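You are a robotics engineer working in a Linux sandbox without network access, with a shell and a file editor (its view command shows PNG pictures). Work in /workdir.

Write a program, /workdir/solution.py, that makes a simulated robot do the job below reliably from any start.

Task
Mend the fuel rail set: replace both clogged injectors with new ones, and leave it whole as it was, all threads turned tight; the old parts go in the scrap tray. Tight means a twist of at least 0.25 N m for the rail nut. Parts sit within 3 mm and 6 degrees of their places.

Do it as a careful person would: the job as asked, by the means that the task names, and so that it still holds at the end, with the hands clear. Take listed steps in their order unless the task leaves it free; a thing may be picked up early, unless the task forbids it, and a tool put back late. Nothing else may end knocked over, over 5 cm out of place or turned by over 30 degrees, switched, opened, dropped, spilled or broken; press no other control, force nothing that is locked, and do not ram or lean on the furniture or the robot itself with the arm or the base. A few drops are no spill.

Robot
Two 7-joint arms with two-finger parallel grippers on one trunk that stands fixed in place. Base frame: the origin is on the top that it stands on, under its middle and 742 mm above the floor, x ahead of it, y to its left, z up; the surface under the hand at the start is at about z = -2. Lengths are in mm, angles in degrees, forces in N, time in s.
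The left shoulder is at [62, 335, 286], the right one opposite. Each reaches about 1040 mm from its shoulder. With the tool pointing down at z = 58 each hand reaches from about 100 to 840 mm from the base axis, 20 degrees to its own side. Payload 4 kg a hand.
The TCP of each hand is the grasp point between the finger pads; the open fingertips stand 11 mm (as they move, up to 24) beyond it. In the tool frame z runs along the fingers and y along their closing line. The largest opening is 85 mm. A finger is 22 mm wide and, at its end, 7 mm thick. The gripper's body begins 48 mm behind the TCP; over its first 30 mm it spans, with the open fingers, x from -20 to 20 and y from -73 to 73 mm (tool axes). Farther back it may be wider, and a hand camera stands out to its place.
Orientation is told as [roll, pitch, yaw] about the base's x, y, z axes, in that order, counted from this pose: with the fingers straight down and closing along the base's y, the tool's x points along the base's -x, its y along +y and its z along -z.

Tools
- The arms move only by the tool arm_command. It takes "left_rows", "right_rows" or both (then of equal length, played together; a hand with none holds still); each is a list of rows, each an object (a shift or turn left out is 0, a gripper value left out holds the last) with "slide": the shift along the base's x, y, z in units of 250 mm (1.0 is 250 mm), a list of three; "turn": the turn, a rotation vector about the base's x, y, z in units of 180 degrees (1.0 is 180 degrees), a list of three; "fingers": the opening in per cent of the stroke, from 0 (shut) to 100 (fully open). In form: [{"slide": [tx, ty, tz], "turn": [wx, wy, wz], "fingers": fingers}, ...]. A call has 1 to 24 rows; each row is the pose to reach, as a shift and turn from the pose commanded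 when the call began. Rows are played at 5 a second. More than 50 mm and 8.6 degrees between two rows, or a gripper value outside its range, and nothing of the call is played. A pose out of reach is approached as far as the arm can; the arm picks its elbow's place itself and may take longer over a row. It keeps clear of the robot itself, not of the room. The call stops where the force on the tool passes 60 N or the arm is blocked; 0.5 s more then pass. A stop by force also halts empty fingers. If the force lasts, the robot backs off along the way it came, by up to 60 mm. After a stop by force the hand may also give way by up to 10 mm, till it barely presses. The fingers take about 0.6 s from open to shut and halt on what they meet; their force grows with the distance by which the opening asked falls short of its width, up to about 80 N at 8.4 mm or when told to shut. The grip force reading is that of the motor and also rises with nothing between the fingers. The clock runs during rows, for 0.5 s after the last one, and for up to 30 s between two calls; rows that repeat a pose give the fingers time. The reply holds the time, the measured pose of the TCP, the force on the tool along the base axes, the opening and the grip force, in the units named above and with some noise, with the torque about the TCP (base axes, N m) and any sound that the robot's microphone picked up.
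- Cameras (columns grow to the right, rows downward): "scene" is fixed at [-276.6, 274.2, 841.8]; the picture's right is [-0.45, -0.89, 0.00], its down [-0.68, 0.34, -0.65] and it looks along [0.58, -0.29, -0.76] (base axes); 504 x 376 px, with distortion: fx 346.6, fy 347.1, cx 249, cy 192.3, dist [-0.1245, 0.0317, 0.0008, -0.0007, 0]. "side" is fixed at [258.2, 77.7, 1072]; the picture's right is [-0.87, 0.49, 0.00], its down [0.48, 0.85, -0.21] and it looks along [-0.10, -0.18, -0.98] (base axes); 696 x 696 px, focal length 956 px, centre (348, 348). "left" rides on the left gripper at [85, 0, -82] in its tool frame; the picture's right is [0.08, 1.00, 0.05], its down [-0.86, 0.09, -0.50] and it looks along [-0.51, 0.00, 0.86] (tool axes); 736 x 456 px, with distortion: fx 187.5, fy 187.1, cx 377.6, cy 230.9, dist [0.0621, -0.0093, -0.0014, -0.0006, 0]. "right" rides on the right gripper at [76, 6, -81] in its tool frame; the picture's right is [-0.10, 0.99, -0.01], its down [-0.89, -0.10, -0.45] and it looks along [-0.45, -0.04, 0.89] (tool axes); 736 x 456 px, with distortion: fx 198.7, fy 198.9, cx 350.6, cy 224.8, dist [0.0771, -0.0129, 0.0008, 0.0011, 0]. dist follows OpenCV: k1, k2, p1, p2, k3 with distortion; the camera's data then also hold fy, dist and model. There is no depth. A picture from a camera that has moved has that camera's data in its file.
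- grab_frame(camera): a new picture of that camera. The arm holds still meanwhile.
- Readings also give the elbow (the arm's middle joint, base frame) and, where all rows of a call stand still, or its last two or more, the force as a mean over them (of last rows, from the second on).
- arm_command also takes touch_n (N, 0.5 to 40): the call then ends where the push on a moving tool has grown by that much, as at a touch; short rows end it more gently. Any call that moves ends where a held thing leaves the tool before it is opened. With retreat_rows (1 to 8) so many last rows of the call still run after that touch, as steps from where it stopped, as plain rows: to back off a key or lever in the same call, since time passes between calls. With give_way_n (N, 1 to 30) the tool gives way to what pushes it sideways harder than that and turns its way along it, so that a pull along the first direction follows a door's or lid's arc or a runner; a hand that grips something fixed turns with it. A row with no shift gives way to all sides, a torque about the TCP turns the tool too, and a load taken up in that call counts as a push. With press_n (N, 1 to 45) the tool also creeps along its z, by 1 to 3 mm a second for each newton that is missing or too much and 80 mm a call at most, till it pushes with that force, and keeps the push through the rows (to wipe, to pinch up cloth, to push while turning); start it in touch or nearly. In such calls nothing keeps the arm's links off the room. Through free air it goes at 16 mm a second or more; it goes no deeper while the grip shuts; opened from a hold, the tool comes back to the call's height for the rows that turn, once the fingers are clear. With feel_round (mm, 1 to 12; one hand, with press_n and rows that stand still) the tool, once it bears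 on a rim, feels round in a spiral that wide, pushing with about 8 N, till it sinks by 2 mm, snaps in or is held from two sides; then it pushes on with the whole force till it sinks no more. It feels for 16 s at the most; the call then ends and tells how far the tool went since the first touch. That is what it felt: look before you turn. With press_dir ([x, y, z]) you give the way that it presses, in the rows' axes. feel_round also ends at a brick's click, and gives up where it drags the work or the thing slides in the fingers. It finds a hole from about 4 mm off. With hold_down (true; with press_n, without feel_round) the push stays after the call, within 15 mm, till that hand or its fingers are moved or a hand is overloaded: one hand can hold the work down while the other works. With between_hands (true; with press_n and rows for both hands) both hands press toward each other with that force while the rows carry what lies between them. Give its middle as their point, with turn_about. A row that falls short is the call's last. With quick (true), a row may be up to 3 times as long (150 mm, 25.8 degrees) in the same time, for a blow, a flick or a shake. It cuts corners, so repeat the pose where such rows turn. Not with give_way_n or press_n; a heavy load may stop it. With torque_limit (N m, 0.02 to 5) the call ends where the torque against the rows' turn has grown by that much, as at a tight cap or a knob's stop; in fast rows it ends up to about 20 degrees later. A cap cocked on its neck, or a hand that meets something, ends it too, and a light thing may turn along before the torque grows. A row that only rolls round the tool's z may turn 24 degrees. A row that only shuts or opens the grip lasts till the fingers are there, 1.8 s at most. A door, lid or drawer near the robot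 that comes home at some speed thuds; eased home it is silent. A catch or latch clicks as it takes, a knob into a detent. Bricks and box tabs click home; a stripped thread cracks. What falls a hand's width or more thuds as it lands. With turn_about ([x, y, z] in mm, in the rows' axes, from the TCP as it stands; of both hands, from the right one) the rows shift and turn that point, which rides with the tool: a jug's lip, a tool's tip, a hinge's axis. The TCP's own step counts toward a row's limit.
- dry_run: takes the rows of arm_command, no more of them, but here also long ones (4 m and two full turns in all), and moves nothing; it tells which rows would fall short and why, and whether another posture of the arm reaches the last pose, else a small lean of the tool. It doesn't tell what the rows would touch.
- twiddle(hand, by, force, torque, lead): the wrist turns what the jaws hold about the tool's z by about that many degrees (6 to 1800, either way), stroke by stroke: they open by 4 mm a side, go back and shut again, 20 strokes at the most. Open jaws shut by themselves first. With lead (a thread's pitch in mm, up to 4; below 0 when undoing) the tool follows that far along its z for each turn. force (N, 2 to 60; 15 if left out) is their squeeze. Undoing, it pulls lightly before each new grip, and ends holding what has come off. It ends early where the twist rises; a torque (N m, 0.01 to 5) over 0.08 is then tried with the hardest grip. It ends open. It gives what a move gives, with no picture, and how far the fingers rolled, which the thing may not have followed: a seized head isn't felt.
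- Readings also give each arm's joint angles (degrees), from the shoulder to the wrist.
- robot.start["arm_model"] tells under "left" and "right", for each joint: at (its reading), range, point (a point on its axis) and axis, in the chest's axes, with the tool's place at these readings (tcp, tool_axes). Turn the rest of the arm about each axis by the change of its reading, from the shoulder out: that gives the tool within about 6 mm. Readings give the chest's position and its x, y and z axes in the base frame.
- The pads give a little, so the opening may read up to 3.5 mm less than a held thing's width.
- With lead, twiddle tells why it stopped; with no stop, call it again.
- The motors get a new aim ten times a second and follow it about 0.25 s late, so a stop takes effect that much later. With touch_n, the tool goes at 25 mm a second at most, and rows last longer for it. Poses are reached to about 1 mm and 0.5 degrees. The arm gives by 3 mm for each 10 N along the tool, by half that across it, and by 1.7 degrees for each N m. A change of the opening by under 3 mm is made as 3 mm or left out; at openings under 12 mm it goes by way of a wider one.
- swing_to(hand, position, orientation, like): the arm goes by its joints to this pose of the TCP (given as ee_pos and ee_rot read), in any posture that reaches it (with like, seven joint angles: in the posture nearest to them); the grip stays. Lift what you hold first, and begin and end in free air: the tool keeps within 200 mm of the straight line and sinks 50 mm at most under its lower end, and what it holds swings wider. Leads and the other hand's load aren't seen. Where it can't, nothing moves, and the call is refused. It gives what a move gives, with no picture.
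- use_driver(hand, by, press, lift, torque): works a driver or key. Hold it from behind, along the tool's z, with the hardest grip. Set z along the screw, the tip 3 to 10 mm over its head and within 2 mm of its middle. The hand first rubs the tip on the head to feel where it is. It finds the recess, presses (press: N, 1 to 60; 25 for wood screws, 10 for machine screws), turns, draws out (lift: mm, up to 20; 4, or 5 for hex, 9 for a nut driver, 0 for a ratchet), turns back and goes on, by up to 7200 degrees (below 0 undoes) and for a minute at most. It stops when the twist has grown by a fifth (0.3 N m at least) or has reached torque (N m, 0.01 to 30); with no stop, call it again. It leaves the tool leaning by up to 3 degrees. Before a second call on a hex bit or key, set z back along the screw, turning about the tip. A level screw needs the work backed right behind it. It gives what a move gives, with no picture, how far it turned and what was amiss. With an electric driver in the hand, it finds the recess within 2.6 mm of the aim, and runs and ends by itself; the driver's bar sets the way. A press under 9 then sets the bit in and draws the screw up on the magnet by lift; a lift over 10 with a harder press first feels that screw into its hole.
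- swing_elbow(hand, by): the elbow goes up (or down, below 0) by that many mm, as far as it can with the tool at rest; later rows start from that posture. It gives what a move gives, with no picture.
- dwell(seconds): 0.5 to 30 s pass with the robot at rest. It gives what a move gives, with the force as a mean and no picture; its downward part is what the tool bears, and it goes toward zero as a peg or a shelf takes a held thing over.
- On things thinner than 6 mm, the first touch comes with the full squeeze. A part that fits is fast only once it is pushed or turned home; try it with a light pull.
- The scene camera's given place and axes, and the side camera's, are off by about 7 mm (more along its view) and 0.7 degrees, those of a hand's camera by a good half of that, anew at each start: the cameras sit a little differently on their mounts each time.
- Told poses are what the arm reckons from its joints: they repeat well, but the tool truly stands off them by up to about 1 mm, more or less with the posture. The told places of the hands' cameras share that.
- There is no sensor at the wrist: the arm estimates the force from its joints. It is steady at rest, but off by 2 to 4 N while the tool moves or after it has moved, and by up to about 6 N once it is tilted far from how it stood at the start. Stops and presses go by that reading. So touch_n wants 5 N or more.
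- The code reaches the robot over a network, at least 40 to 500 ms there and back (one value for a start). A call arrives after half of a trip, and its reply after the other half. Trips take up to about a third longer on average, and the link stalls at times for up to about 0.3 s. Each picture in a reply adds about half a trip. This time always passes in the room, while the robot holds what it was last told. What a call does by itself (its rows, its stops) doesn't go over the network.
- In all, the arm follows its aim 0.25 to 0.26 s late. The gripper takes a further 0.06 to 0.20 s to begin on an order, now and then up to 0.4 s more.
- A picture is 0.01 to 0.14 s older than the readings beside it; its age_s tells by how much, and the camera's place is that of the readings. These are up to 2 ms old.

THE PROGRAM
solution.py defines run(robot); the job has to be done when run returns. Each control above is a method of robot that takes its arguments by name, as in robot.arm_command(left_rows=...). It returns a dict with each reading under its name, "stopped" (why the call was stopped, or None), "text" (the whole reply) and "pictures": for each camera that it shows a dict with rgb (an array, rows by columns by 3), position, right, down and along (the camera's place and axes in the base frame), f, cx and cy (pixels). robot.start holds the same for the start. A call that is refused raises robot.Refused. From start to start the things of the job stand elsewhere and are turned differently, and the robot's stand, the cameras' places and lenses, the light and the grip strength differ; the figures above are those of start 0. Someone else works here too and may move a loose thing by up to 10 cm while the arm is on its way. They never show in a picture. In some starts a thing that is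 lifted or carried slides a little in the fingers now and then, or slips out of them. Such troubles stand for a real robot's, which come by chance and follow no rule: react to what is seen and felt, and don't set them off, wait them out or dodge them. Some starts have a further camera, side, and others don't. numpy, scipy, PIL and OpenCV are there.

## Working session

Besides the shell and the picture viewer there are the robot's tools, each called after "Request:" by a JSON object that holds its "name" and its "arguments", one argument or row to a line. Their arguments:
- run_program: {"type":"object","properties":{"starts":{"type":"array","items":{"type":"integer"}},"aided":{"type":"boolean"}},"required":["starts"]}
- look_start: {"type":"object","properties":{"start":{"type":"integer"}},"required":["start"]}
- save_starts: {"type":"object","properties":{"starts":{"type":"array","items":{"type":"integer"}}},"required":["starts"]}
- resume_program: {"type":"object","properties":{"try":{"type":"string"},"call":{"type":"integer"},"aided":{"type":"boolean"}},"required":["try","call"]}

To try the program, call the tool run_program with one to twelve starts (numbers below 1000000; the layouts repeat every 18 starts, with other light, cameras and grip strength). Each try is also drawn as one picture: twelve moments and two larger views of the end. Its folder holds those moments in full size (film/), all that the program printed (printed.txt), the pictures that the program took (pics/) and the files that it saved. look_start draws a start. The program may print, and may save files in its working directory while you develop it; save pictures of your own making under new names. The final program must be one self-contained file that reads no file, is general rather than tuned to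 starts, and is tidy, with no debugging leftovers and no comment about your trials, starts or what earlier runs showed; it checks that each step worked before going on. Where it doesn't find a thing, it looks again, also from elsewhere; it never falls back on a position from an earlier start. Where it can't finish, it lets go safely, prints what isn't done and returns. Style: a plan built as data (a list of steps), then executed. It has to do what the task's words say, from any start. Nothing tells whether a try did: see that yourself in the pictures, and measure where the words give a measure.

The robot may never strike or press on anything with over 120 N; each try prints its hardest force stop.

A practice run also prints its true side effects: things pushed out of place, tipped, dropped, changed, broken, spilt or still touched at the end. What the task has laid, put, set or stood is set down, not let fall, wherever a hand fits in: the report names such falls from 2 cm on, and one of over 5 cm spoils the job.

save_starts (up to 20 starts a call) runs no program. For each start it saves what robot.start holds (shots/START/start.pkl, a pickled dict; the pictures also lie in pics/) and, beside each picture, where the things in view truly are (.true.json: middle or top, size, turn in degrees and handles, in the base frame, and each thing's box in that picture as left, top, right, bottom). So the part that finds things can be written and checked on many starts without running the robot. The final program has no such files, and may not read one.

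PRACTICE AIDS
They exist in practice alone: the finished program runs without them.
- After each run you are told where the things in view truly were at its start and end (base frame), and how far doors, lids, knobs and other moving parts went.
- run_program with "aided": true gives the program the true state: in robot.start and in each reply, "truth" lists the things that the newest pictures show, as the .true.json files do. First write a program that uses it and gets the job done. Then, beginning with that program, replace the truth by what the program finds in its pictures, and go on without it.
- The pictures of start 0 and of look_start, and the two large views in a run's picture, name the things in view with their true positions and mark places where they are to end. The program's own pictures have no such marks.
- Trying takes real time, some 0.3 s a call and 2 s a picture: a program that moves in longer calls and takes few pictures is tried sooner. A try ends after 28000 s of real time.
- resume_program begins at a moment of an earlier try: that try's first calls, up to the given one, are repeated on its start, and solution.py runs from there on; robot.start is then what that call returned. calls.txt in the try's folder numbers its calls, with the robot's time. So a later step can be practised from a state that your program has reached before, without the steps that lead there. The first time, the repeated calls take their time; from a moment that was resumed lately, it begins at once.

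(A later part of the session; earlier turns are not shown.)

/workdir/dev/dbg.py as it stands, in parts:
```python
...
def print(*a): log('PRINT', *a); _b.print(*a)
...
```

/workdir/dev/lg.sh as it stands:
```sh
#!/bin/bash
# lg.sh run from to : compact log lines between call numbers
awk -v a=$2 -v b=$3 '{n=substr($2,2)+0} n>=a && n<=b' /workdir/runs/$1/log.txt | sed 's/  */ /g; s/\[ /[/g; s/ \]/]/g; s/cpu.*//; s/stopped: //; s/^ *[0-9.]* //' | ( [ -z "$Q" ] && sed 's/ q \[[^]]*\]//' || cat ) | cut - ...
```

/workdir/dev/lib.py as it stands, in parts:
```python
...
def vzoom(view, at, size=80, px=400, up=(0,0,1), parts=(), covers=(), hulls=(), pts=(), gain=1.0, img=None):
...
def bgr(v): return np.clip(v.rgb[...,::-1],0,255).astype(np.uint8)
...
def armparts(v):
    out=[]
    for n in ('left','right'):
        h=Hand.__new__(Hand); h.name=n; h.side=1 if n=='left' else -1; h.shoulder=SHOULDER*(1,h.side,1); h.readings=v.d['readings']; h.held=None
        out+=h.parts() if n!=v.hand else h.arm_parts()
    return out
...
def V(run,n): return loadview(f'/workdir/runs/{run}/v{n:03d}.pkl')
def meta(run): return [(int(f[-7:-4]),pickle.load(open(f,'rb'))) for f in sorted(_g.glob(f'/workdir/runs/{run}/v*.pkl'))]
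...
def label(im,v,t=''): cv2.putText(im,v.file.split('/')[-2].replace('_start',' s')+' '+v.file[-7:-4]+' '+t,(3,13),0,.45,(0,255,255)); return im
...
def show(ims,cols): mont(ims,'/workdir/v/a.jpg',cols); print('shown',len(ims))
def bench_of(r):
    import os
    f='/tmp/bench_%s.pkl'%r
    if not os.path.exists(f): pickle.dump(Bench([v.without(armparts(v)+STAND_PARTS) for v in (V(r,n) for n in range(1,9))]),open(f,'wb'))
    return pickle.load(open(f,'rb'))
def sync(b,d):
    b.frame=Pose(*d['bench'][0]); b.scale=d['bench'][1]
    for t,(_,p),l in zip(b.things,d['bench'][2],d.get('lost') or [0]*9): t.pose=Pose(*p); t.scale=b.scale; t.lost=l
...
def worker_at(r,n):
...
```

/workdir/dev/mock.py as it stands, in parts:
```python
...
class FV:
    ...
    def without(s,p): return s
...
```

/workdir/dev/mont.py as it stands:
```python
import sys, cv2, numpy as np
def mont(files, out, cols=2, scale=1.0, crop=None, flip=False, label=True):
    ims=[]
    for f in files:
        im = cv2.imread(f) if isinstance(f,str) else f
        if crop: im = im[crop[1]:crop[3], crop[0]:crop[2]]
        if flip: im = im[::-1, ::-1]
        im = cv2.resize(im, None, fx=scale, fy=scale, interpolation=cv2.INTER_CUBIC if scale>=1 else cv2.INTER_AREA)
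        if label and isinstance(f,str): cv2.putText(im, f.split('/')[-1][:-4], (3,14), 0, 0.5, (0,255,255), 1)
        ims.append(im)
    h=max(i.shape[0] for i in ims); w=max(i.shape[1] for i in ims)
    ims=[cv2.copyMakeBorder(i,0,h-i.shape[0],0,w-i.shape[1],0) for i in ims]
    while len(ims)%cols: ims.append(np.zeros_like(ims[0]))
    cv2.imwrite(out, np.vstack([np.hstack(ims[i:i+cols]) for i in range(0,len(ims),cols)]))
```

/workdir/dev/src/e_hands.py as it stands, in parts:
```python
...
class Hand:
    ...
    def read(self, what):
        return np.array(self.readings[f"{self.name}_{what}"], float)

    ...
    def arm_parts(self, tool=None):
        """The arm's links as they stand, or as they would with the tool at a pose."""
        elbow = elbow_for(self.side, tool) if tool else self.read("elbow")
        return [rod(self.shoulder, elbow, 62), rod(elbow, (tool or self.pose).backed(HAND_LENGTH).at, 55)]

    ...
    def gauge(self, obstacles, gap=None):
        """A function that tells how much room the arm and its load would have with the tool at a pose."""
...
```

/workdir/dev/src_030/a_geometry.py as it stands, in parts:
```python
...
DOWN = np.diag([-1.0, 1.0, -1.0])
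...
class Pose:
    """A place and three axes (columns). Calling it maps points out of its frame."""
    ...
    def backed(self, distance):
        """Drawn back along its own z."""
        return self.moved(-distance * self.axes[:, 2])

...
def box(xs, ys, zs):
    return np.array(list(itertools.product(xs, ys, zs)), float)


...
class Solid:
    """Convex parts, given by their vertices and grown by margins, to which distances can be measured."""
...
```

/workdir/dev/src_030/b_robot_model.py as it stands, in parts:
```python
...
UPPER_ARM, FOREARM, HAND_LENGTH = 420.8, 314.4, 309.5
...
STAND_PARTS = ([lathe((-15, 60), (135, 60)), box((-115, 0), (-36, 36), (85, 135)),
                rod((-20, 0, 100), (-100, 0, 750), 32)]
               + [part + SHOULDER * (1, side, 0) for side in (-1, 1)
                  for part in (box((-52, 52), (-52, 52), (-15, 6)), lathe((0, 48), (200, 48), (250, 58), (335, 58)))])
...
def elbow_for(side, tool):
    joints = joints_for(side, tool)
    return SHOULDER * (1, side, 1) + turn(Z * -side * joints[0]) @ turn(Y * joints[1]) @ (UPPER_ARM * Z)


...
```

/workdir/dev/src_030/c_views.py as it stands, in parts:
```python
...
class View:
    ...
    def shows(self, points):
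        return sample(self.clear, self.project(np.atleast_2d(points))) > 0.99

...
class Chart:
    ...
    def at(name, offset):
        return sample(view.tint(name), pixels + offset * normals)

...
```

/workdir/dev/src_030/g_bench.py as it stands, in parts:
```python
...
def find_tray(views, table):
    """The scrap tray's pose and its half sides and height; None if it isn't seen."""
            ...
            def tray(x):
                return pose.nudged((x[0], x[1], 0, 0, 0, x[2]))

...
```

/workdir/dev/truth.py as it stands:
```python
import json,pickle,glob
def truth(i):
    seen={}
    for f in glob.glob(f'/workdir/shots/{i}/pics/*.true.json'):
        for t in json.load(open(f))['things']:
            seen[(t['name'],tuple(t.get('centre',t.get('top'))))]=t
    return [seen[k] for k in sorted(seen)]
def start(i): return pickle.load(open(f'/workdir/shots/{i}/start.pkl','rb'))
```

```bash
cd /workdir/dev; Q=1 W=250 ./lg.sh 035_start112 424 447; grep -m2 -A1 "would meet" ../runs/035_start112/calls.txt | cut -c1-400; Q=1 W=200 ./lg.sh 035_start110 185 199; cat > t49.py <<'E'
from lib import *
r='035_start110'; b=bench_of(r); print(b.tray.at,b.tray_size); ims=[]
for n,d in meta(r):
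    if 'scrap' in (d['tag'] or '') and d['who'].endswith('look_at'):
        v=V(r,n); sync(b,d); t=find_tray([v.without(armparts(v)+STAND_PARTS)],b.table); print(n,d['tag'],t and (t[0].at,t[1]))
        if len(ims)<6: ims.append(label(np.uint8(bgr(v)*(0.4+0.6*v.without(armparts(v)+STAND_PARTS).clear[...,None])),v))
show(ims,2)
E
python3 t49.py
```

```text
#424 R shift<feel<close_on [445.5 -298.6 26.2] [0.1 0.1 -179.9] g 35.3 F [3 0 3] T 0.09 q [1 38 -5 118 8 25 -12]
#425 R set_gap<close_on<pick_up [445.7 -298.7 26.6] [0.1 0.1 -179.9] g 23.1 F [3 0 4] T 0.09 q [1 37 -5 118 8 25 -12]
#426 view 61 right look<take<lift
#426 SEE nut fit_in_hand [445.2 -298.7 6.] yaw 0.1 tilt 0.1 | err [0.2 0.3 0.] yaw -116.0 tilt 0 grip [-0.6 -0. 27.5] chg [-0. -0. 0.7] [0. 0. 0.] 
#427 R shift<lift<pick_up [445.6 -298.3 56.6] [0.1 0.1 -179.9] g 23.1 F [0 0 0] T 0.15 q [0 33 -6 117 7 30 -11]
#429 R follow<travel<travel [192.9 208.4 174.2] [-0.2 0.1 -99.9] g 23.1 F [0 0 2] T 0.14 q [60 43 -31 74 22 69 -12]
#430 view 62 right look<check_grip<lower_home
#430 SEE nut fit_in_hand [192.7 207.9 153.8] yaw 80.1 tilt 0.2 | err [-0.3 -0.1 0.8] yaw -36.0 tilt 0 grip [-0.6 -0. 27.3] chg [-0. -0. 0.6] [0. 0. -0.] 
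#431 R follow<move<settle [194.3 209.2 165.1] [0.3 0. -99.9] g 23.1 F [2 1 1] T 0.12 q [60 44 -30 74 22 68 -12]
#432 R follow<move<settle [193.3 209. 164.] [-0.4 -0.3 -99.9] g 23.1 F [1 0 2] T 0.11 q [60 44 -30 74 22 68 -12]
#433 R shift<feel<lower_home [193.6 209.4 154.3] [-0.2 -0.3 -99.9] g 23.1 F [2 0 2] T 0.24 q [60 45 -30 75 22 67 -12] stopped in row 10 (right hand): the force on the tool changed by as much as was asked; the commanded pose now 
#434 R shift<feel<lower_home [193.6 209.4 154.4] [-0.1 -0.3 -99.9] g 23.1 F [2 0 2] T 0.25 q [60 45 -30 75 22 67 -12] stopped in row 4 (right hand): the force on the tool changed by as much as was asked; the commanded pose now l
#435 R roll<start_nut<screw_on_nut [193.6 209. 153.9] [0.1 0.3 139.7] g 23.1 F [0 1 1] T 0.22 q [77 41 1 76 -1 64 -116]
#436 R set_gap<let_go<start_nut [193.7 209.1 154.] [0.1 0.3 139.7] g 34.9 F [1 1 2] T 0.19 q [77 41 1 76 -1 64 -116]
#437 R follow<move<let_go [193.4 209.1 189.1] [0.1 0.3 139.7] g 34.9 F [2 0 0] T 0.17 q [77 39 1 73 -1 69 -116]
#437 PRINT Trouble in the step 'screw the first rail nut on tight': there is no room for the right hand at its place.
#438 R set_gap<draw_back<carry_out [193.4 209. 188.7] [0.1 0.3 139.7] g 40.7 F [2 0 0] T 0.17 q [77 39 1 73 -1 69 -116]
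#439 R shift<draw_back<carry_out [193.9 209.4 219.1] [0.1 0.3 139.7] g 40.7 F [0 0 0] T 0.12 q [77 38 2 69 -1 73 -116]
#439 STEP screw the first rail nut on tight
#439 PRINT Trouble in the step 'screw the first rail nut on tight': there is no room for the right hand at its place.
#440 R set_gap<draw_back<carry_out [193.7 209.2 219.] [0.1 0.3 139.7] g 46.8 F [0 0 0] T 0.12 q [77 38 2 69 -1 73 -116]
#441 R shift<draw_back<carry_out [193.9 208.7 249.1] [0.1 0.3 139.7] g 46.8 F [1 1 2] T 0.08 q [77 36 2 66 -1 78 -116]
#441 STEP screw the first rail nut on tight
#441 PRINT Trouble in the step 'screw the first rail nut on tight': there is no room for the right hand at its place.
#442 R set_gap<draw_back<carry_out [193.9 208.8 248.8] [0.1 0.3 139.7] g 52.7 F [1 1 2] T 0.08 q [77 36 2 66 -1 78 -116]
#443 R shift<draw_back<carry_out [193.6 209.2 279.4] [0.1 0.3 139.7] g 52.7 F [0 0 0] T 0.04 q [77 36 2 62 -1 83 -116]
#443 STEP screw the first rail nut on tight
#443 PRINT Trouble in the step 'screw the first rail nut on tight': there is no room for the right hand at its place.
#444 R set_gap<draw_back<carry_out [193.5 209.2 278.9] [0.1 0.3 139.7] g 58.8 F [0 0 0] T 0.07 q [77 36 2 62 -1 83 -116]
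#445 R shift<draw_back<carry_out [194. 209.6 304.9] [0.1 0.3 139.7] g 58.8 F [1 0 0] T 0.14 q [77 35 2 57 -1 88 -116] right hand out of reach, approached as far as the arm can: row 5 (row 5: the arm would meet the other arm; sho
#445 STEP screw the first rail nut on tight
#446 R follow<move<travel [194. 209.6 304.7] [0.1 0.3 139.7] g 58.8 F [1 0 0] T 0.15 q [77 35 2 57 -1 88 -116] right hand out of reach, approached as far as the arm can: row 1 (row 1: the arm would meet the other arm; sho
#446 PRINT Trouble in the step 'screw the first rail nut on tight': the right arm cannot reach its place.
#447 R set_gap<draw_back<carry_out [194. 209.6 304.7] [0.1 0.3 139.7] g 64.9 F [1 0 0] T 0.14 q [77 35 2 57 -1 88 -116]
#185 L follow<travel<travel [268.8 56.9 158.6] [0.2 0.2 76.7] g 23.7 F [0 1 0] T 0.01 q [34 18 -23 117 10 46 41]
#186 view 21 left look<pull_injector<scrap_injector
#187 L follow<move<settle [268.5 57. 134.] [0.2 0.2 76.7] g 23.7 F [-1 0 1] T -0.01 q [35 21 -22 120 12 41 39]
#188 L shift<feel<close_on [269.5 57.1 114.4] [0.2 0.2 76.7] g 23.7 F [-1 1 0] T 0.01 q [38 23 -19 121 12 37 39]
#189 L set_gap<close_on<pull_injector [269.2 57.1 114.4] [0.1 -0.2 76.7] g 12.5 F [-2 1 2] T -0.14 q [38 23 -18 121 12 38 38]
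#190 view 22 left look<take<lift
#190 SEE injector fit_in_hand [264.3 56.9 68.] yaw -103.5 tilt 3.3 | err [-0.7 -1.1 0.] yaw -103.0 tilt 0 grip [3.3 -0. 76.1] chg [3.4 -0. -0.6] [0. 3.5 0.2] 
#191 L shift<lift<pull_injector [269.2 57.4 144.3] [0. -0.2 76.7] g 12.5 F [0 1 -1] T -0.03 q [37 20 -20 119 10 43 40] heard: pop
#192 L follow<move<travel [268.8 57.4 159.3] [0. -0.2 76.7] g 12.5 F [0 1 0] T 0.02 q [36 18 -21 117 9 46 41]
#194 L follow<travel<travel [215.9 -197.3 142.9] [0. 0.3 89.8] g 12.5 F [-1 2 -1] T -0.03 q [63 42 -18 78 14 62 7]
#195 view 23 left look<look<look_at
#197 L follow<travel<travel [215.7 -196.9 263.5] [0. -0.2 90.3] g 12.5 F [0 1 0] T -0.01 q [64 37 -19 65 12 80 8]
#198 view 24 left look<look<look_at
[ 215.47 -197.22   -6.9 ] [66.65 67.19 45.63]
23 scrap the first clogged injector (array([ 219.75, -199.93,   -4.59]), array([67.33, 66.6 , 35.42]))
24 scrap the first clogged injector (array([ 221.03, -200.75,   -4.59]), array([67.66, 67.23, 36.03]))
25 scrap the first clogged injector (array([ 218.73, -196.58,   -4.59]), array([67.45, 66.87, 34.75]))
26 scrap the first clogged injector (array([ 219.38, -195.19,   -4.59]), array([67.6 , 67.2 , 36.04]))
29 scrap the second clogged injector (array([ 221.65, -200.4 ,   -4.59]), array([66.51, 66.22, 35.59]))
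30 scrap the second clogged injector (array([ 222.04, -200.73,   -4.59]), array([66.81, 66.72, 35.21]))
31 scrap the second clogged injector (array([ 221.7 , -198.74,   -4.59]), array([67.02, 66.44, 33.97]))
32 scrap the second clogged injector (array([ 222.86, -198.95,   -4.59]), array([66.98, 66.14, 34.53]))
33 scrap the second clogged injector (array([ 205.33, -198.83,   -4.59]), array([82.37, 67.7 , 33.74]))
34 scrap the second clogged injector (array([ 222.75, -197.82,   -4.59]), array([67.52, 65.61, 34.75]))
35 scrap the second clogged injector None
36 scrap the second clogged injector (array([ 221.69, -196.06,   -4.59]), array([67.47, 65.47, 35.14]))
37 scrap the second clogged injector (array([ 187.8 , -197.57,   -4.59]), array([97.9 , 67.65, 33.86]))
38 scrap the second clogged injector (array([ 219.96, -194.72,   -4.59]), array([67.54, 65.78, 35.37]))
39 scrap the second clogged injector (array([ 190.31, -197.6 ,   -4.59]), array([95.22, 67.75, 33.98]))
40 scrap the second clogged injector (array([ 219.31, -194.98,   -4.59]), array([67.66, 66.1 , 35.09]))
41 scrap the second clogged injector (array([ 190.88, -198.26,   -4.59]), array([95.87, 67.78, 33.55]))
42 scrap the second clogged injector (array([ 221.71, -196.09,   -4.59]), array([67.56, 65.56, 35.22]))
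43 scrap the second clogged injector (array([ 204.86, -198.98,   -4.59]), array([82.44, 67.68, 33.86]))
44 scrap the second clogged injector (array([ 222.88, -197.86,   -4.59]), array([67.48, 65.58, 34.86]))
shown 6
```

View /workdir/v/a.jpg

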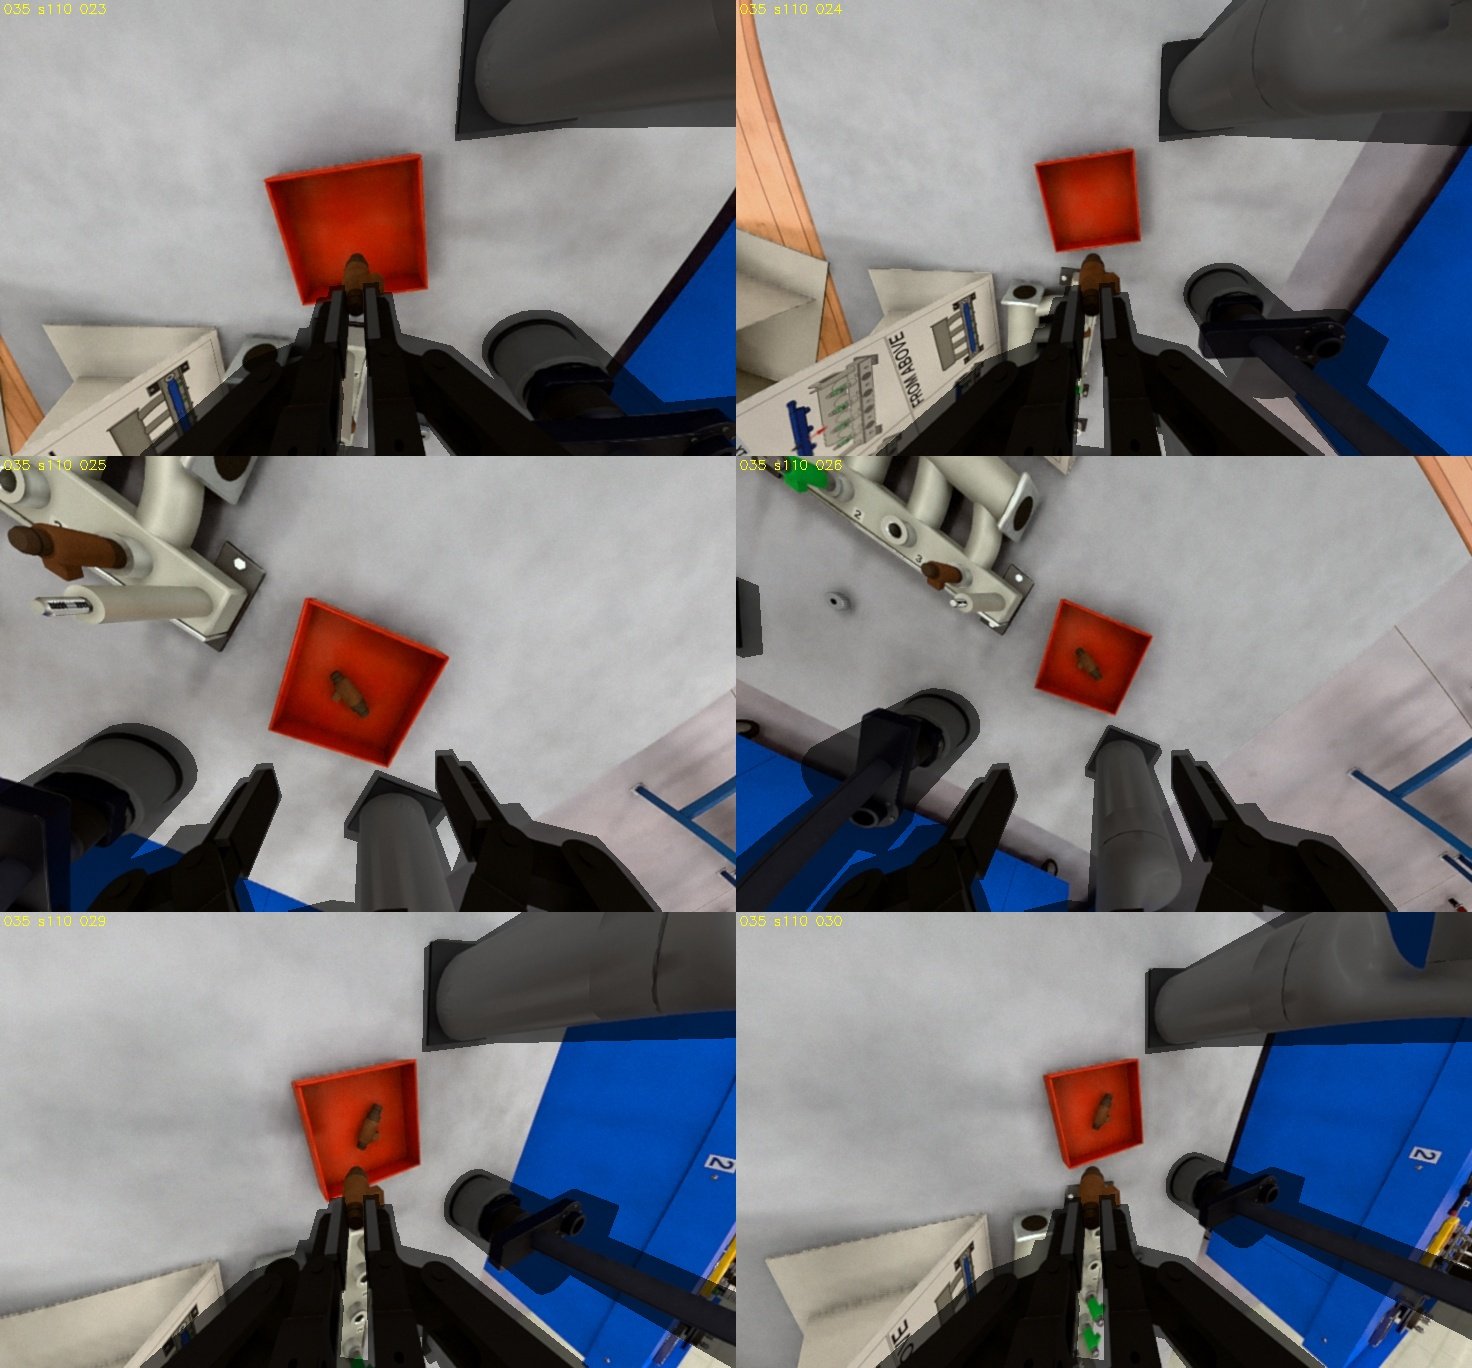

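```bash
cd /workdir/dev; cat > t50.py <<'E'
from lib import *
from truth import truth
print([[round(x) for x in t['size']] for i in range(18) for t in truth(i) if t['name']=='scrap tray'][:40])
r='035_start112'; w=worker_at(r,62); L,R=w.hands; print(L.read('joint angles'),L.read('elbow'),elbow_for(1,L.rest))
def P(at,rot): return Pose(np.array(at),Rotation.from_euler('xyz',rot,degrees=True).as_matrix()@DOWN)
for p in (P([194,209.6,304.9],[0,0,139.7]),P([74.5,220.4,185.2],[-9.2,-12.1,67.2]),P([194,209.6,189],[0,0,139.7])):
    print([round(R.gauge(Solid([x]),40)(p)) for x in L.arm_parts()],[round(R.gauge(Solid([x]),40)(p)) for x in L.arm_parts(L.rest)],p.backed(HAND_LENGTH).at,elbow_for(-1,p))
r='035_start110'; b=bench_of(r); ims=[]
for n in range(1,9):
    v=V(r,n); print(v.hand,v.d['corr'][0]); u=v.without(armparts(v)+STAND_PARTS); a,c,h=b.tray_size
    if u.shows(b.tray.at[None])[0]: ims.append(label(vzoom(u,b.tray.at,260,330,parts=[b.tray(box((-a,a),(-c,c),(0,h)))]),v))
show(ims,4)
E
python3 t50.py; grep -l "would meet the other arm" ../runs/0[23]*/log.txt | wc -l; grep -h "would meet" ../runs/0[23]*/log.txt | grep -v "dry" | grep -o "would meet [a-z ]*" | sort | uniq -c;  grep -h "dry" ../runs/03*/log.txt | grep -o "would meet [a-z ]*" | sort | uniq -c; grep -h "\[ *3[67][0-9.]* *-*5[34][0-9.]* *3[78]" ../runs/035*/log.txt | grep -o "q \[.*\]" | tr -d 'q[]' | awk '{a=$3<0?-$3:$3; h[int(a/15)*15]++} END{for(k in h)print k,h[k]}' | sort -n
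```

```text
[[136, 136, 36], [130, 130, 35], [137, 137, 34], [121, 121, 38], [134, 134, 36], [135, 135, 38], [138, 138, 36], [127, 127, 35], [137, 137, 34], [125, 125, 36], [123, 123, 37], [136, 136, 37], [123, 123, 36], [138, 138, 38], [140, 140, 32], [137, 137, 34], [138, 138, 37], [130, 130, 36]]
[ 23.9  17.4  79.4  85.6 -16.8  91.3  -5.1] [185.1 286.1 685. ] [109.91 363.81 702.06]
[-28, 7] [55, 55] [194.  209.6 614.4] [118.32 -95.16 629.87]
[19, 55] [21, 55] [  4.07 180.54 483.93] [ 34.19 -94.45 633.34]
[-3, 55] [55, 55] [194.  209.6 498.5] [123.5  -74.3  613.72]
left [ 8.52 -3.26  0.04]
left [ 8.52 -3.26  0.04]
left [ 8.52 -3.26  0.04]
left [ 8.52 -3.26  0.04]
right [-0.37  0.78 -3.46]
right [-0.37  0.78 -3.46]
right [-0.37  0.78 -3.46]
right [-0.37  0.78 -3.46]
shown 7
3
     25 would meet the other arm
      1 would meet the robot
      6 would meet the robot
0 54
15 47
30 60
45 41
60 54
75 9
90 4
105 2
120 2
135 3
```

View /workdir/v/a.jpg

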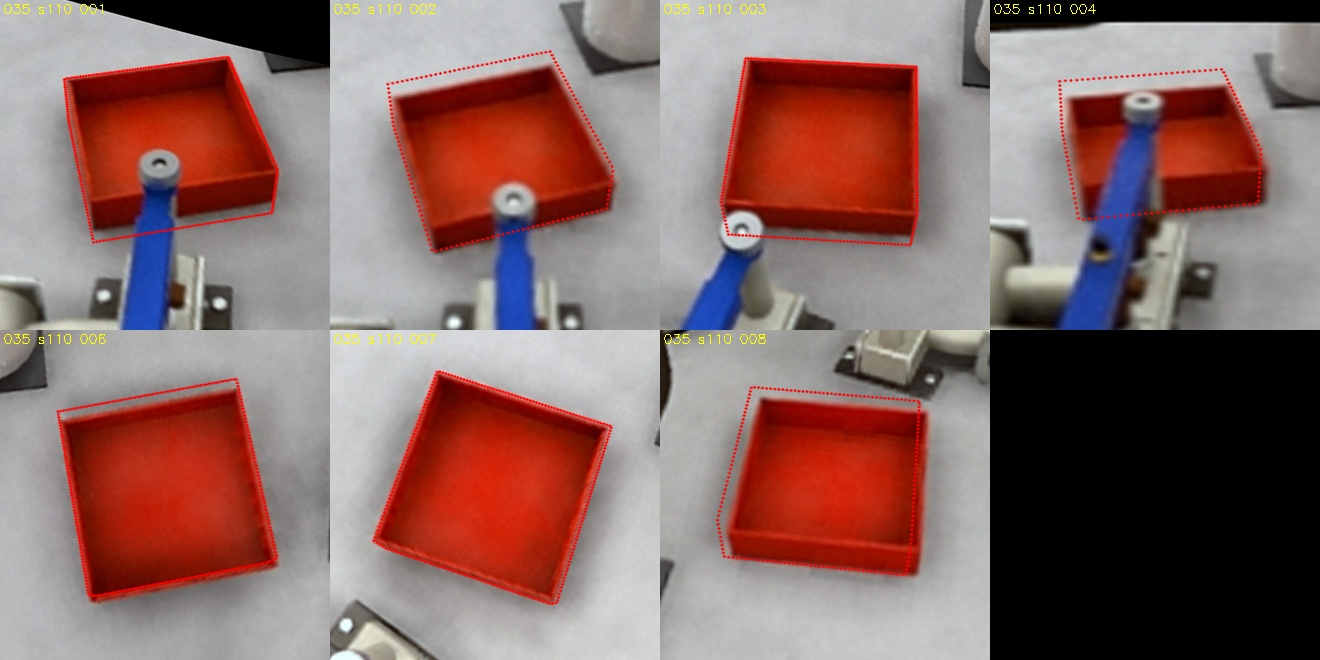

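```bash
cd /workdir/dev; for f in ../runs/03[05]*/log.txt; do grep -B1 " ease_posture<" $f | grep -o "[LR] [a-z_]*<\|q \[[^]]*\]\|^ *[0-9.]* " | tr '\n' ' ' | sed 's/  */ /g' | cut -c1-230; echo; done | grep . | head -12; echo; grep -h -B1 "unwind" ../runs/0[23]*/log.txt | cut -c1-160 | head -9; Q=1 W=220 ./lg.sh 035_start86 0 400 | grep -B6 -A1 PRINT | head -60
```

```text
 237.7 L follow< q [ 36 45 44 108 -43 46 -48] 240.0 L ease_posture< q [ 15 38 12 107 -12 36 -76] 577.3 R follow< q [ 32 36 -65 121 43 51 88] 579.7 R ease_posture< q [ 54 22 -28 122 16 40 116] 709.1 R follow< q [ -1 41 -55 104 -39 
 0.0 1.6 R ease_posture< q [124 -10 99 91 10 87 155] 744.6 R follow< q [ -8 78 -105 106 22 54 29] 748.8 R ease_posture< q [ 14 30 -27 107 -53 78 103] 
 10.3 L follow< q [-35 38 -86 78 38 97 135] 12.9 L ease_posture< q [-13 18 -32 79 9 86 162] 569.0 L follow< q [ 29 41 53 129 -28 53 -75] 570.7 L ease_posture< q [ 13 33 28 128 -12 47 -95] 699.3 R follow< q [-38 47 -99 123 -16 43 6
 10.5 L follow< q [134 -32 94 85 32 92 142] 12.7 L ease_posture< q [150 -16 134 84 12 84 164] 753.4 L follow< q [-35 -26 -36 137 -17 65 69] 755.1 L ease_posture< q [-13 -20 -25 138 -10 61 54] 947.4 L follow< q [ 8 36 48 114 -38 46
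 0.0 3.1 R ease_posture< q [ 40 -7 32 94 4 92 172] 499.8 R follow< q [ 32 56 45 81 -42 61 -63] 501.7 R ease_posture< q [ 19 51 20 80 -20 53 -79] 639.6 R follow< q [ 66 48 -42 93 37 55 29] 641.7 R ease_posture< q [ 82 40 -12 93 11 
 402.7 R follow< q [ 0 31 -79 118 35 61 90] 404.8 R ease_posture< q [ 21 14 -43 119 12 52 117] 493.8 L follow< q [ 26 72 -62 61 18 73 92] 496.4 L ease_posture< q [ 42 59 -14 62 -27 75 119] 728.3 R follow< q [-34 -29 -62 131 -28 66
 11.3 R follow< q [ 11 11 57 86 -9 89 -15] 12.9 L ease_posture< q [101 -11 78 93 11 90 157] 528.7 L follow< q [ 18 72 -73 85 32 55 68] 532.4 L ease_posture< q [ 45 48 -10 87 -39 58 122] 604.6 L follow< q [ 61 37 87 131 -25 73 -75]
 10.4 R follow< q [ 3 10 46 85 -7 88 -17] 12.4 L ease_posture< q [-65 12 -89 93 12 87 156] 449.3 L follow< q [ 68 52 -38 88 68 82 39] 451.3 L ease_posture< q [87 46 -4 89 48 64 50] 714.2 L follow< q [ 19 65 88 108 -66 80 -33] 717.
 500.2 L follow< q [ 22 31 -66 126 41 47 65] 502.2 L ease_posture< q [ 41 20 -37 127 19 39 89] 625.1 R follow< q [ 52 61 -66 90 59 70 79] 628.0 R ease_posture< q [ 79 42 -12 92 10 48 115] 778.0 L follow< q [ 13 45 58 111 -48 53 -5
 579.1 R follow< q [ -40 46 -104 125 -12 39 55] 582.4 R ease_posture< q [-29 7 -55 125 -56 73 107] 660.6 R follow< q [ 43 60 -71 83 57 78 63] 663.2 R ease_posture< q [ 67 40 -16 84 12 58 95] 810.8 R follow< q [ 29 43 54 107 -43 53
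 199.9 L follow< q [ 51 43 43 113 -44 41 -62] 201.5 L ease_posture< q [ 38 39 24 113 -26 34 -79] 440.8 R follow< q [103 -24 99 139 36 43 -91] 442.6 R ease_posture< q [113 -13 120 139 19 36 -68] 447.1 R follow< q [140 -56 122 104 3
 541.5 L follow< q [ 20 65 -62 86 18 51 79] 545.0 L ease_posture< q [ 51 47 1 87 -47 62 128] 615.0 L follow< q [ 62 50 99 132 -31 81 -59] 618.1 L ease_posture< q [ 38 17 44 131 -10 62 -106] 668.7 R follow< q [ 62 52 -39 93 36 62 -

  56.4 #23    R follow<travel<travel [ 369.8 -540.5  379.3] [  0.1   0.3 119.9] g 85.2 F [-1  1  2] q [114  -9 146  85   5  87 -28]
  63.9 #24    R unwind<travel<go [ 369.8 -540.1  380.1] [  0.1   0.2 119.8] g 85.2 F [-2  0  1] q [-32   8   2  84   0  88 -26]
--
  29.1 #11    L follow<travel<travel [370.1 540.5 380.1] [  -0.1    0.1 -119.9] g 85.3 F [2 0 0] q [114  -9 146  85   5  88 -28]
  36.4 #12    L unwind<travel<go [370.1 540.  380. ] [  -0.2    0.  -120. ] g 85.3 F [ 1  1 -1] q [-32   8   3  84   0  88 -25]
--
1038.5 #577    L follow<travel<travel [369.6 540.  379.7] [   0.3   -0.2 -120.2] g 46.4 F [-1  1 -1] q [114  -9 147  85   4  88 -27]
1045.8 #578    L unwind<travel<hand_over [369.9 540.3 379.9] [  -0.2    0.1 -120. ] g 46.4 F [-1  1  0] q [-32   8   3  84   0  88 -25]
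--
#228 dry can_follow<travel<travel right hand would fall short: row 13, 14, 15, 16, 17, 18, 19, 20, 21 (row 13: joint 1 at its end (1 is at the shoulder); short by 31.0 mm and 4.0 degrees; another posture of the arm reach
#229 dry can_follow<travel<travel right hand would fall short: row 14, 15, 16, 17, 18, 19, 20, 21, 22 (row 14: joint 1 at its end (1 is at the shoulder); short by 23.0 mm and 3.0 degrees; another posture of the arm reach
#230 dry can_follow<travel<travel right hand would fall short: row 8, 9, 10, 11, 12, 13 (row 8: joint 1 at its end (1 is at the shoulder); short by 7.0 mm and 1.0 degrees; another posture of the arm reaches the last pose
#231 dry can_follow<travel<travel right hand would fall short: row 10, 11, 12, 13, 14, 15, 16 (row 10: joint 1 at its end (1 is at the shoulder); short by 30.0 mm and 4.0 degrees; another posture of the arm reaches the l
#232 dry can_follow<travel<travel right hand would fall short: row 10, 11, 12, 13, 14, 15, 16, 17, 18 (row 10: joint 1 at its end (1 is at the shoulder); short by 58.0 mm and 8.0 degrees; another posture of the arm reach
#233 dry can_follow<travel<travel right hand would fall short: row 11, 12, 13, 14, 15, 16 (row 11: joint 1 at its end (1 is at the shoulder); short by 30.0 mm and 4.0 degrees; another posture of the arm reaches the last 
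#233 PRINT Trouble in the step 'scrap the first clogged injector': the right arm finds no way to its place.
#234 R set_gap<draw_back<carry_out [569.6 -349.3 92.] [0. 0.1 64.6] g 30.7 F [2 -3 1] T -0.07 q [163 -42 160 91 18 50 -125]
--
#252 dry can_follow<travel<travel right hand would fall short: row 12, 13, 14, 15, 16, 17, 18, 19 (row 12: joint 1 at its end (1 is at the shoulder); short by 28.0 mm and 11.0 degrees; another posture of the arm reaches 
#253 dry can_follow<travel<travel right hand would fall short: row 13, 14, 15, 16, 17, 18, 19, 20 (row 13: joint 1 at its end (1 is at the shoulder); short by 18.0 mm and 7.0 degrees; another posture of the arm reaches t
#254 dry can_follow<travel<travel right hand would fall short: row 15, 16, 17, 18, 19, 20, 21, 22 (row 15: joint 1 at its end (1 is at the shoulder); short by 33.0 mm and 14.0 degrees; another posture of the arm reaches 
#255 dry can_follow<travel<travel right hand would fall short: row 10, 11, 12, 13, 14, 15, 16 (row 10: joint 1 at its end (1 is at the shoulder); short by 7.0 mm and 3.0 degrees; another posture of the arm reaches the la
#256 dry can_follow<travel<travel right hand would fall short: row 10, 11, 12, 13, 14, 15, 16, 17, 18 (row 10: joint 1 at its end (1 is at the shoulder); short by 18.0 mm and 7.0 degrees; another posture of the arm reach
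#257 dry can_follow<travel<travel right hand would fall short: row 11, 12, 13, 14, 15, 16, 17 (row 11: joint 1 at its end (1 is at the shoulder); short by 10.0 mm and 4.0 degrees; another posture of the arm reaches the l
#257 PRINT Trouble in the step 'scrap the first clogged injector': the right arm finds no way to its place.
#258 R set_gap<draw_back<carry_out [569.8 -348.9 122.1] [-0.1 0. 64.6] g 31.4 F [0 -2 0] T -0.12 q [156 -41 148 90 25 56 -131]
--
#276 dry can_follow<travel<travel right hand would fall short: row 12, 13, 14, 15, 16, 17, 18, 19, 20 (row 12: joint 1 at its end (1 is at the shoulder); short by 7.0 mm and 3.0 degrees; another posture of the arm reache
#277 dry can_follow<travel<travel right hand would fall short: row 14, 15, 16, 17, 18, 19, 20, 21 (row 14: joint 1 at its end (1 is at the shoulder); short by 25.0 mm and 11.0 degrees; another posture of the arm reaches 
#278 dry can_follow<travel<travel right hand would fall short: row 14, 15, 16, 17, 18, 19, 20, 21, 22 (row 14: joint 1 at its end (1 is at the shoulder); short by 15.0 mm and 6.0 degrees; another posture of the arm reach
#279 dry can_follow<travel<travel right hand would fall short: row 11, 12, 13, 14, 15, 16, 17 (row 11: joint 1 at its end (1 is at the shoulder); short by 15.0 mm and 7.0 degrees; another posture of the arm reaches the l
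#280 dry can_follow<travel<travel right hand would fall short: row 11, 12, 13, 14, 15, 16, 17, 18, 19 (row 11: joint 1 at its end (1 is at the shoulder); short by 42.0 mm and 18.0 degrees; another posture of the arm reac
#281 dry can_follow<travel<travel right hand would fall short: row 12, 13, 14, 15, 16, 17, 18 (row 12: joint 1 at its end (1 is at the shoulder); short by 22.0 mm and 10.0 degrees; another posture of the arm reaches the 
#281 PRINT Trouble in the step 'scrap the first clogged injector': the right arm finds no way to its place.
#282 R set_gap<draw_back<carry_out [570. -349.7 152.2] [-0.1 0. 64.6] g 31.4 F [-1 1 -1] T -0.15 q [153 -40 143 88 27 61 -132]
```

```bash
cd /workdir/dev; Q=1 W=150 ./lg.sh 035_start86 160 312 | grep -v " dry \|SEE\|view" | grep " R \|PRINT\|STEP" | sed 's/ g [0-9.]* F \[[^]]*\] T [-0-9.]*//' | head -50; echo; Q=1 W=230 ./lg.sh 035_start95 0 900 | grep -B22 "finds no way" | grep -v "SEE\|view" | sed 's/ g [0-9.]* F \[[^]]*\] T [-0-9.]*//' | awk '!/ dry /||n++<3'
```

```text
#160 R shift<is_held_down<unscrew [345.2 -213.2 164.1] [0.5 0.3 -27.7] q [23 12 2 124 -1 44 132]
#161 R set_gap<regrip_nut<unscrew [346.1 -213.5 164.1] [0.1 0. -28.2] q [24 12 2 123 -1 45 131]
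#162 R roll<regrip_nut<unscrew [345.7 -213.9 164.9] [0.2 0. 71.7] q [65 16 53 124 -17 47 -110]
#163 R set_gap<regrip_nut<unscrew [345.5 -213.7 164.9] [0.2 0.1 71.8] q [65 16 53 124 -17 47 -110]
#164 R roll<unscrew<take_off_nut [345.1 -213.1 166.] [0.3 0.1 -27.6] q [22 12 0 123 0 45 131]
#165 R shift<is_held_down<unscrew [345.1 -213.1 166.] [0.3 0.1 -27.6] q [22 12 0 123 0 45 131]
#166 R shift<is_held_down<unscrew [345.1 -213.1 166.] [0.3 0. -27.6] q [22 12 0 123 0 45 131]
#167 R set_gap<regrip_nut<unscrew [345.7 -213.5 165.7] [0.3 0. -28.1] q [22 12 0 123 0 45 130]
#168 R roll<regrip_nut<unscrew [345.4 -213.9 165.4] [0.1 0. 71.7] q [65 16 53 124 -17 47 -110]
#169 R set_gap<regrip_nut<unscrew [345.2 -213.9 165.4] [0.2 0. 71.8] q [65 16 53 124 -17 47 -109]
#170 R roll<unscrew<take_off_nut [344.9 -213.2 166.5] [0.2 0.3 -28.] q [23 12 2 123 -1 45 131]
#171 R shift<is_held_down<unscrew [344.9 -213.2 166.5] [0.2 0.3 -28.] q [23 12 2 123 -1 45 131]
#172 R shift<is_held_down<unscrew [345. -213.2 166.5] [0.2 0.4 -28.] q [23 12 2 123 -1 45 131]
#173 R set_gap<regrip_nut<unscrew [344.9 -213.2 166.5] [0.3 0.3 -27.8] q [23 12 2 123 -1 45 132]
#174 R roll<regrip_nut<unscrew [346. -213.6 166.1] [0.1 -0.1 71.7] q [66 16 54 124 -18 48 -109]
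#175 R set_gap<regrip_nut<unscrew [345.3 -213.5 166.2] [0.2 0. 71.7] q [66 16 54 124 -18 48 -109]
#176 R roll<unscrew<take_off_nut [345.2 -213.4 166.9] [0.4 0.1 -28.] q [24 12 3 123 -1 45 132]
#177 R shift<is_held_down<unscrew [345.3 -213.4 170.9] [0.3 0.1 -28.2] q [24 11 3 123 -1 46 131]
#178 R shift<is_held_down<unscrew [345.5 -213.2 167.] [0.4 0.1 -28.2] q [24 12 3 123 -1 45 132]
#179 R shift<feel<unscrew [345.5 -213.3 166.3] [0.3 0.1 -28.2] q [24 12 3 123 -1 45 131] stopped in row 5 (right hand): the
#180 R shift<feel<unscrew [345.5 -213.2 166.3] [0.3 0.1 -28.2] q [24 12 3 123 -1 45 131] stopped in row 4 (right hand): the f
#182 R shift<lift<unscrew [345.7 -213.3 191.2] [0.4 0.1 -28.2] q [24 9 2 121 -1 50 131]
#183 R follow<move<travel [345.2 -213.5 206.7] [0.3 0.1 -28.2] q [24 7 2 119 -1 53 131]
#185 R follow<travel<travel [545.9 -225.2 44.] [-0.2 0. -73.2] q [20 44 12 95 -13 42 106]
#187 R shift<feel<park [546.1 -225.3 22.] [0.2 0. -73.2] q [19 46 11 96 -13 39 106] stopped in row 16 (right hand): the forc
#188 R shift<feel<park [546.7 -224.8 22.2] [0.2 0. -73.2] q [19 46 11 96 -13 39 106] stopped in row 5 (right hand): the forc
#189 R set_gap<let_go<park [545.7 -224.7 22.2] [0.2 0. -73.2] q [19 46 11 96 -13 39 106]
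#190 R follow<move<let_go [544.6 -225.4 57.1] [-0.1 0. -73.1] q [19 42 12 95 -11 44 105]
#191 R follow<move<let_go [544.6 -225.4 56.8] [-0.1 0. -73.1] q [19 42 12 95 -11 44 105]
#191 STEP take off the rail
#192 R follow<move<travel [545.1 -225.5 72.1] [-0.1 0.1 -73.1] q [20 41 12 95 -11 46 104]
#193 R set_gap<travel<travel [545.1 -225.5 72.1] [-0.1 0.1 -73.1] q [19 41 12 95 -11 46 104]
#195 R follow<travel<travel [276.3 -79.2 203.3] [-0.1 -0.2 138.2] q [94 14 55 117 -14 55 -73]
#196 R follow<travel<travel [252. -79.7 175.6] [0. -0.3 125.1] q [99 16 58 123 -18 50 -85]
#197 R follow<move<settle [251.4 -79.2 151.2] [0.2 0.1 125.1] q [96 20 55 125 -22 46 -82]
#198 R shift<feel<close_on [251.7 -78.8 131.2] [0.2 0.1 125.1] q [93 22 52 126 -26 43 -78]
#199 R set_gap<close_on<take_off_rail [251.6 -78.9 131.1] [0.2 0.1 125.1] q [93 22 52 126 -26 43 -78]
#201 R shift<lift<take_off_rail [250.9 -79.3 161.3] [0.1 0.1 125.1] q [98 18 57 124 -21 48 -83]
#202 R follow<move<travel [251.7 -79.3 176.4] [0.2 0.1 125.1] q [100 16 58 122 -18 51 -86]
#204 R follow<travel<travel [569.3 -349.3 49.3] [0. -0.1 65.1] q [152 -51 140 94 40 50 -142]
#206 R shift<feel<park [570. -349.1 27.1] [0. 0.1 64.6] q [153 -53 142 94 41 48 -144] stopped in row 14 (right hand): the fo
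#207 R shift<feel<park [570.2 -349.3 27.1] [0. 0.1 64.5] q [153 -53 142 94 41 48 -144] stopped in row 4 (right hand): the fo
#208 R set_gap<let_go<park [570.2 -349.3 27.] [0. 0.1 64.5] q [153 -53 142 94 41 48 -144]
#209 R follow<move<let_go [569.4 -349.2 62.1] [0. 0.1 64.6] q [152 -50 139 93 39 52 -142]
#209 STEP scrap the first clogged injector
#210 R follow<move<travel [569.5 -349.3 92.] [0. 0.1 64.5] q [150 -47 137 92 37 56 -141]
#211 R set_gap<travel<travel [569.5 -349.3 91.8] [0. 0.1 64.5] q [150 -47 137 92 37 56 -141]
#212 R ease_posture<travel<travel [569.7 -349.4 92.] [0. 0.1 64.5] q [163 -42 160 91 18 50 -125] right hand out of reach, ap
#233 PRINT Trouble in the step 'scrap the first clogged injector': the right arm finds no way to its place.
#234 R set_gap<draw_back<carry_out [569.6 -349.3 92.] [0. 0.1 64.6] q [163 -42 160 91 18 50 -125]

#321 R follow<travel<travel [170.4 -41.1 218.3] [0.2 0. 30.3] q [64 7 -5 117 1 56 141]
#322 R follow<travel<travel [170.3 -41.1 218.4] [0.2 0. 30.2] q [64 7 -5 117 1 56 141]
#325 R follow<travel<travel [160.1 -150. 218.2] [-0.1 -0.1 -0.1] q [64 -8 3 132 1 56 118]
#328 R follow<travel<travel [159.6 -149.7 218.] [0.1 0.1 -119.9] q [48 -8 -11 131 -2 56 2]
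#331 R follow<travel<travel [210.4 -358.2 108.] [-22.1 -12.5 -117.9] q [5 22 14 135 -2 49 70]
#334 R follow<travel<travel [210.4 -358. 107.6] [13.2 -21.4 147.7] q [22 24 36 136 -10 50 -7]
#337 R follow<travel<travel [369.8 -540.6 379.4] [0. -0.2 120.2] q [7 10 51 85 -8 88 -16]
#338 L set_gap<travel<travel [370. 540.3 380.1] [-0.2 0.1 -119.7] q [15 12 62 86 -10 89 -14]
#339 dry can_follow<travel<travel left hand would fall short: row 19 (row 19: the arm would meet the robot's body; short by 22.0 mm and 0.0 degrees; no clear posture reaches the last pose from here; it does with the tool turned by
#340 dry can_follow<travel<travel left hand would fall short: row 19 (row 19: the arm would meet the robot's body; short by 22.0 mm and 0.0 degrees; no clear posture reaches the last pose from here; it does with the tool turned by
#341 dry can_follow<travel<travel left hand would fall short: row 19 (row 19: the arm would meet the robot's body; short by 22.0 mm and 0.0 degrees; no clear posture reaches the last pose from here; it does with the tool turned by
#344 PRINT Trouble in the step 'fit the second new injector': the left arm finds no way to its place.
```

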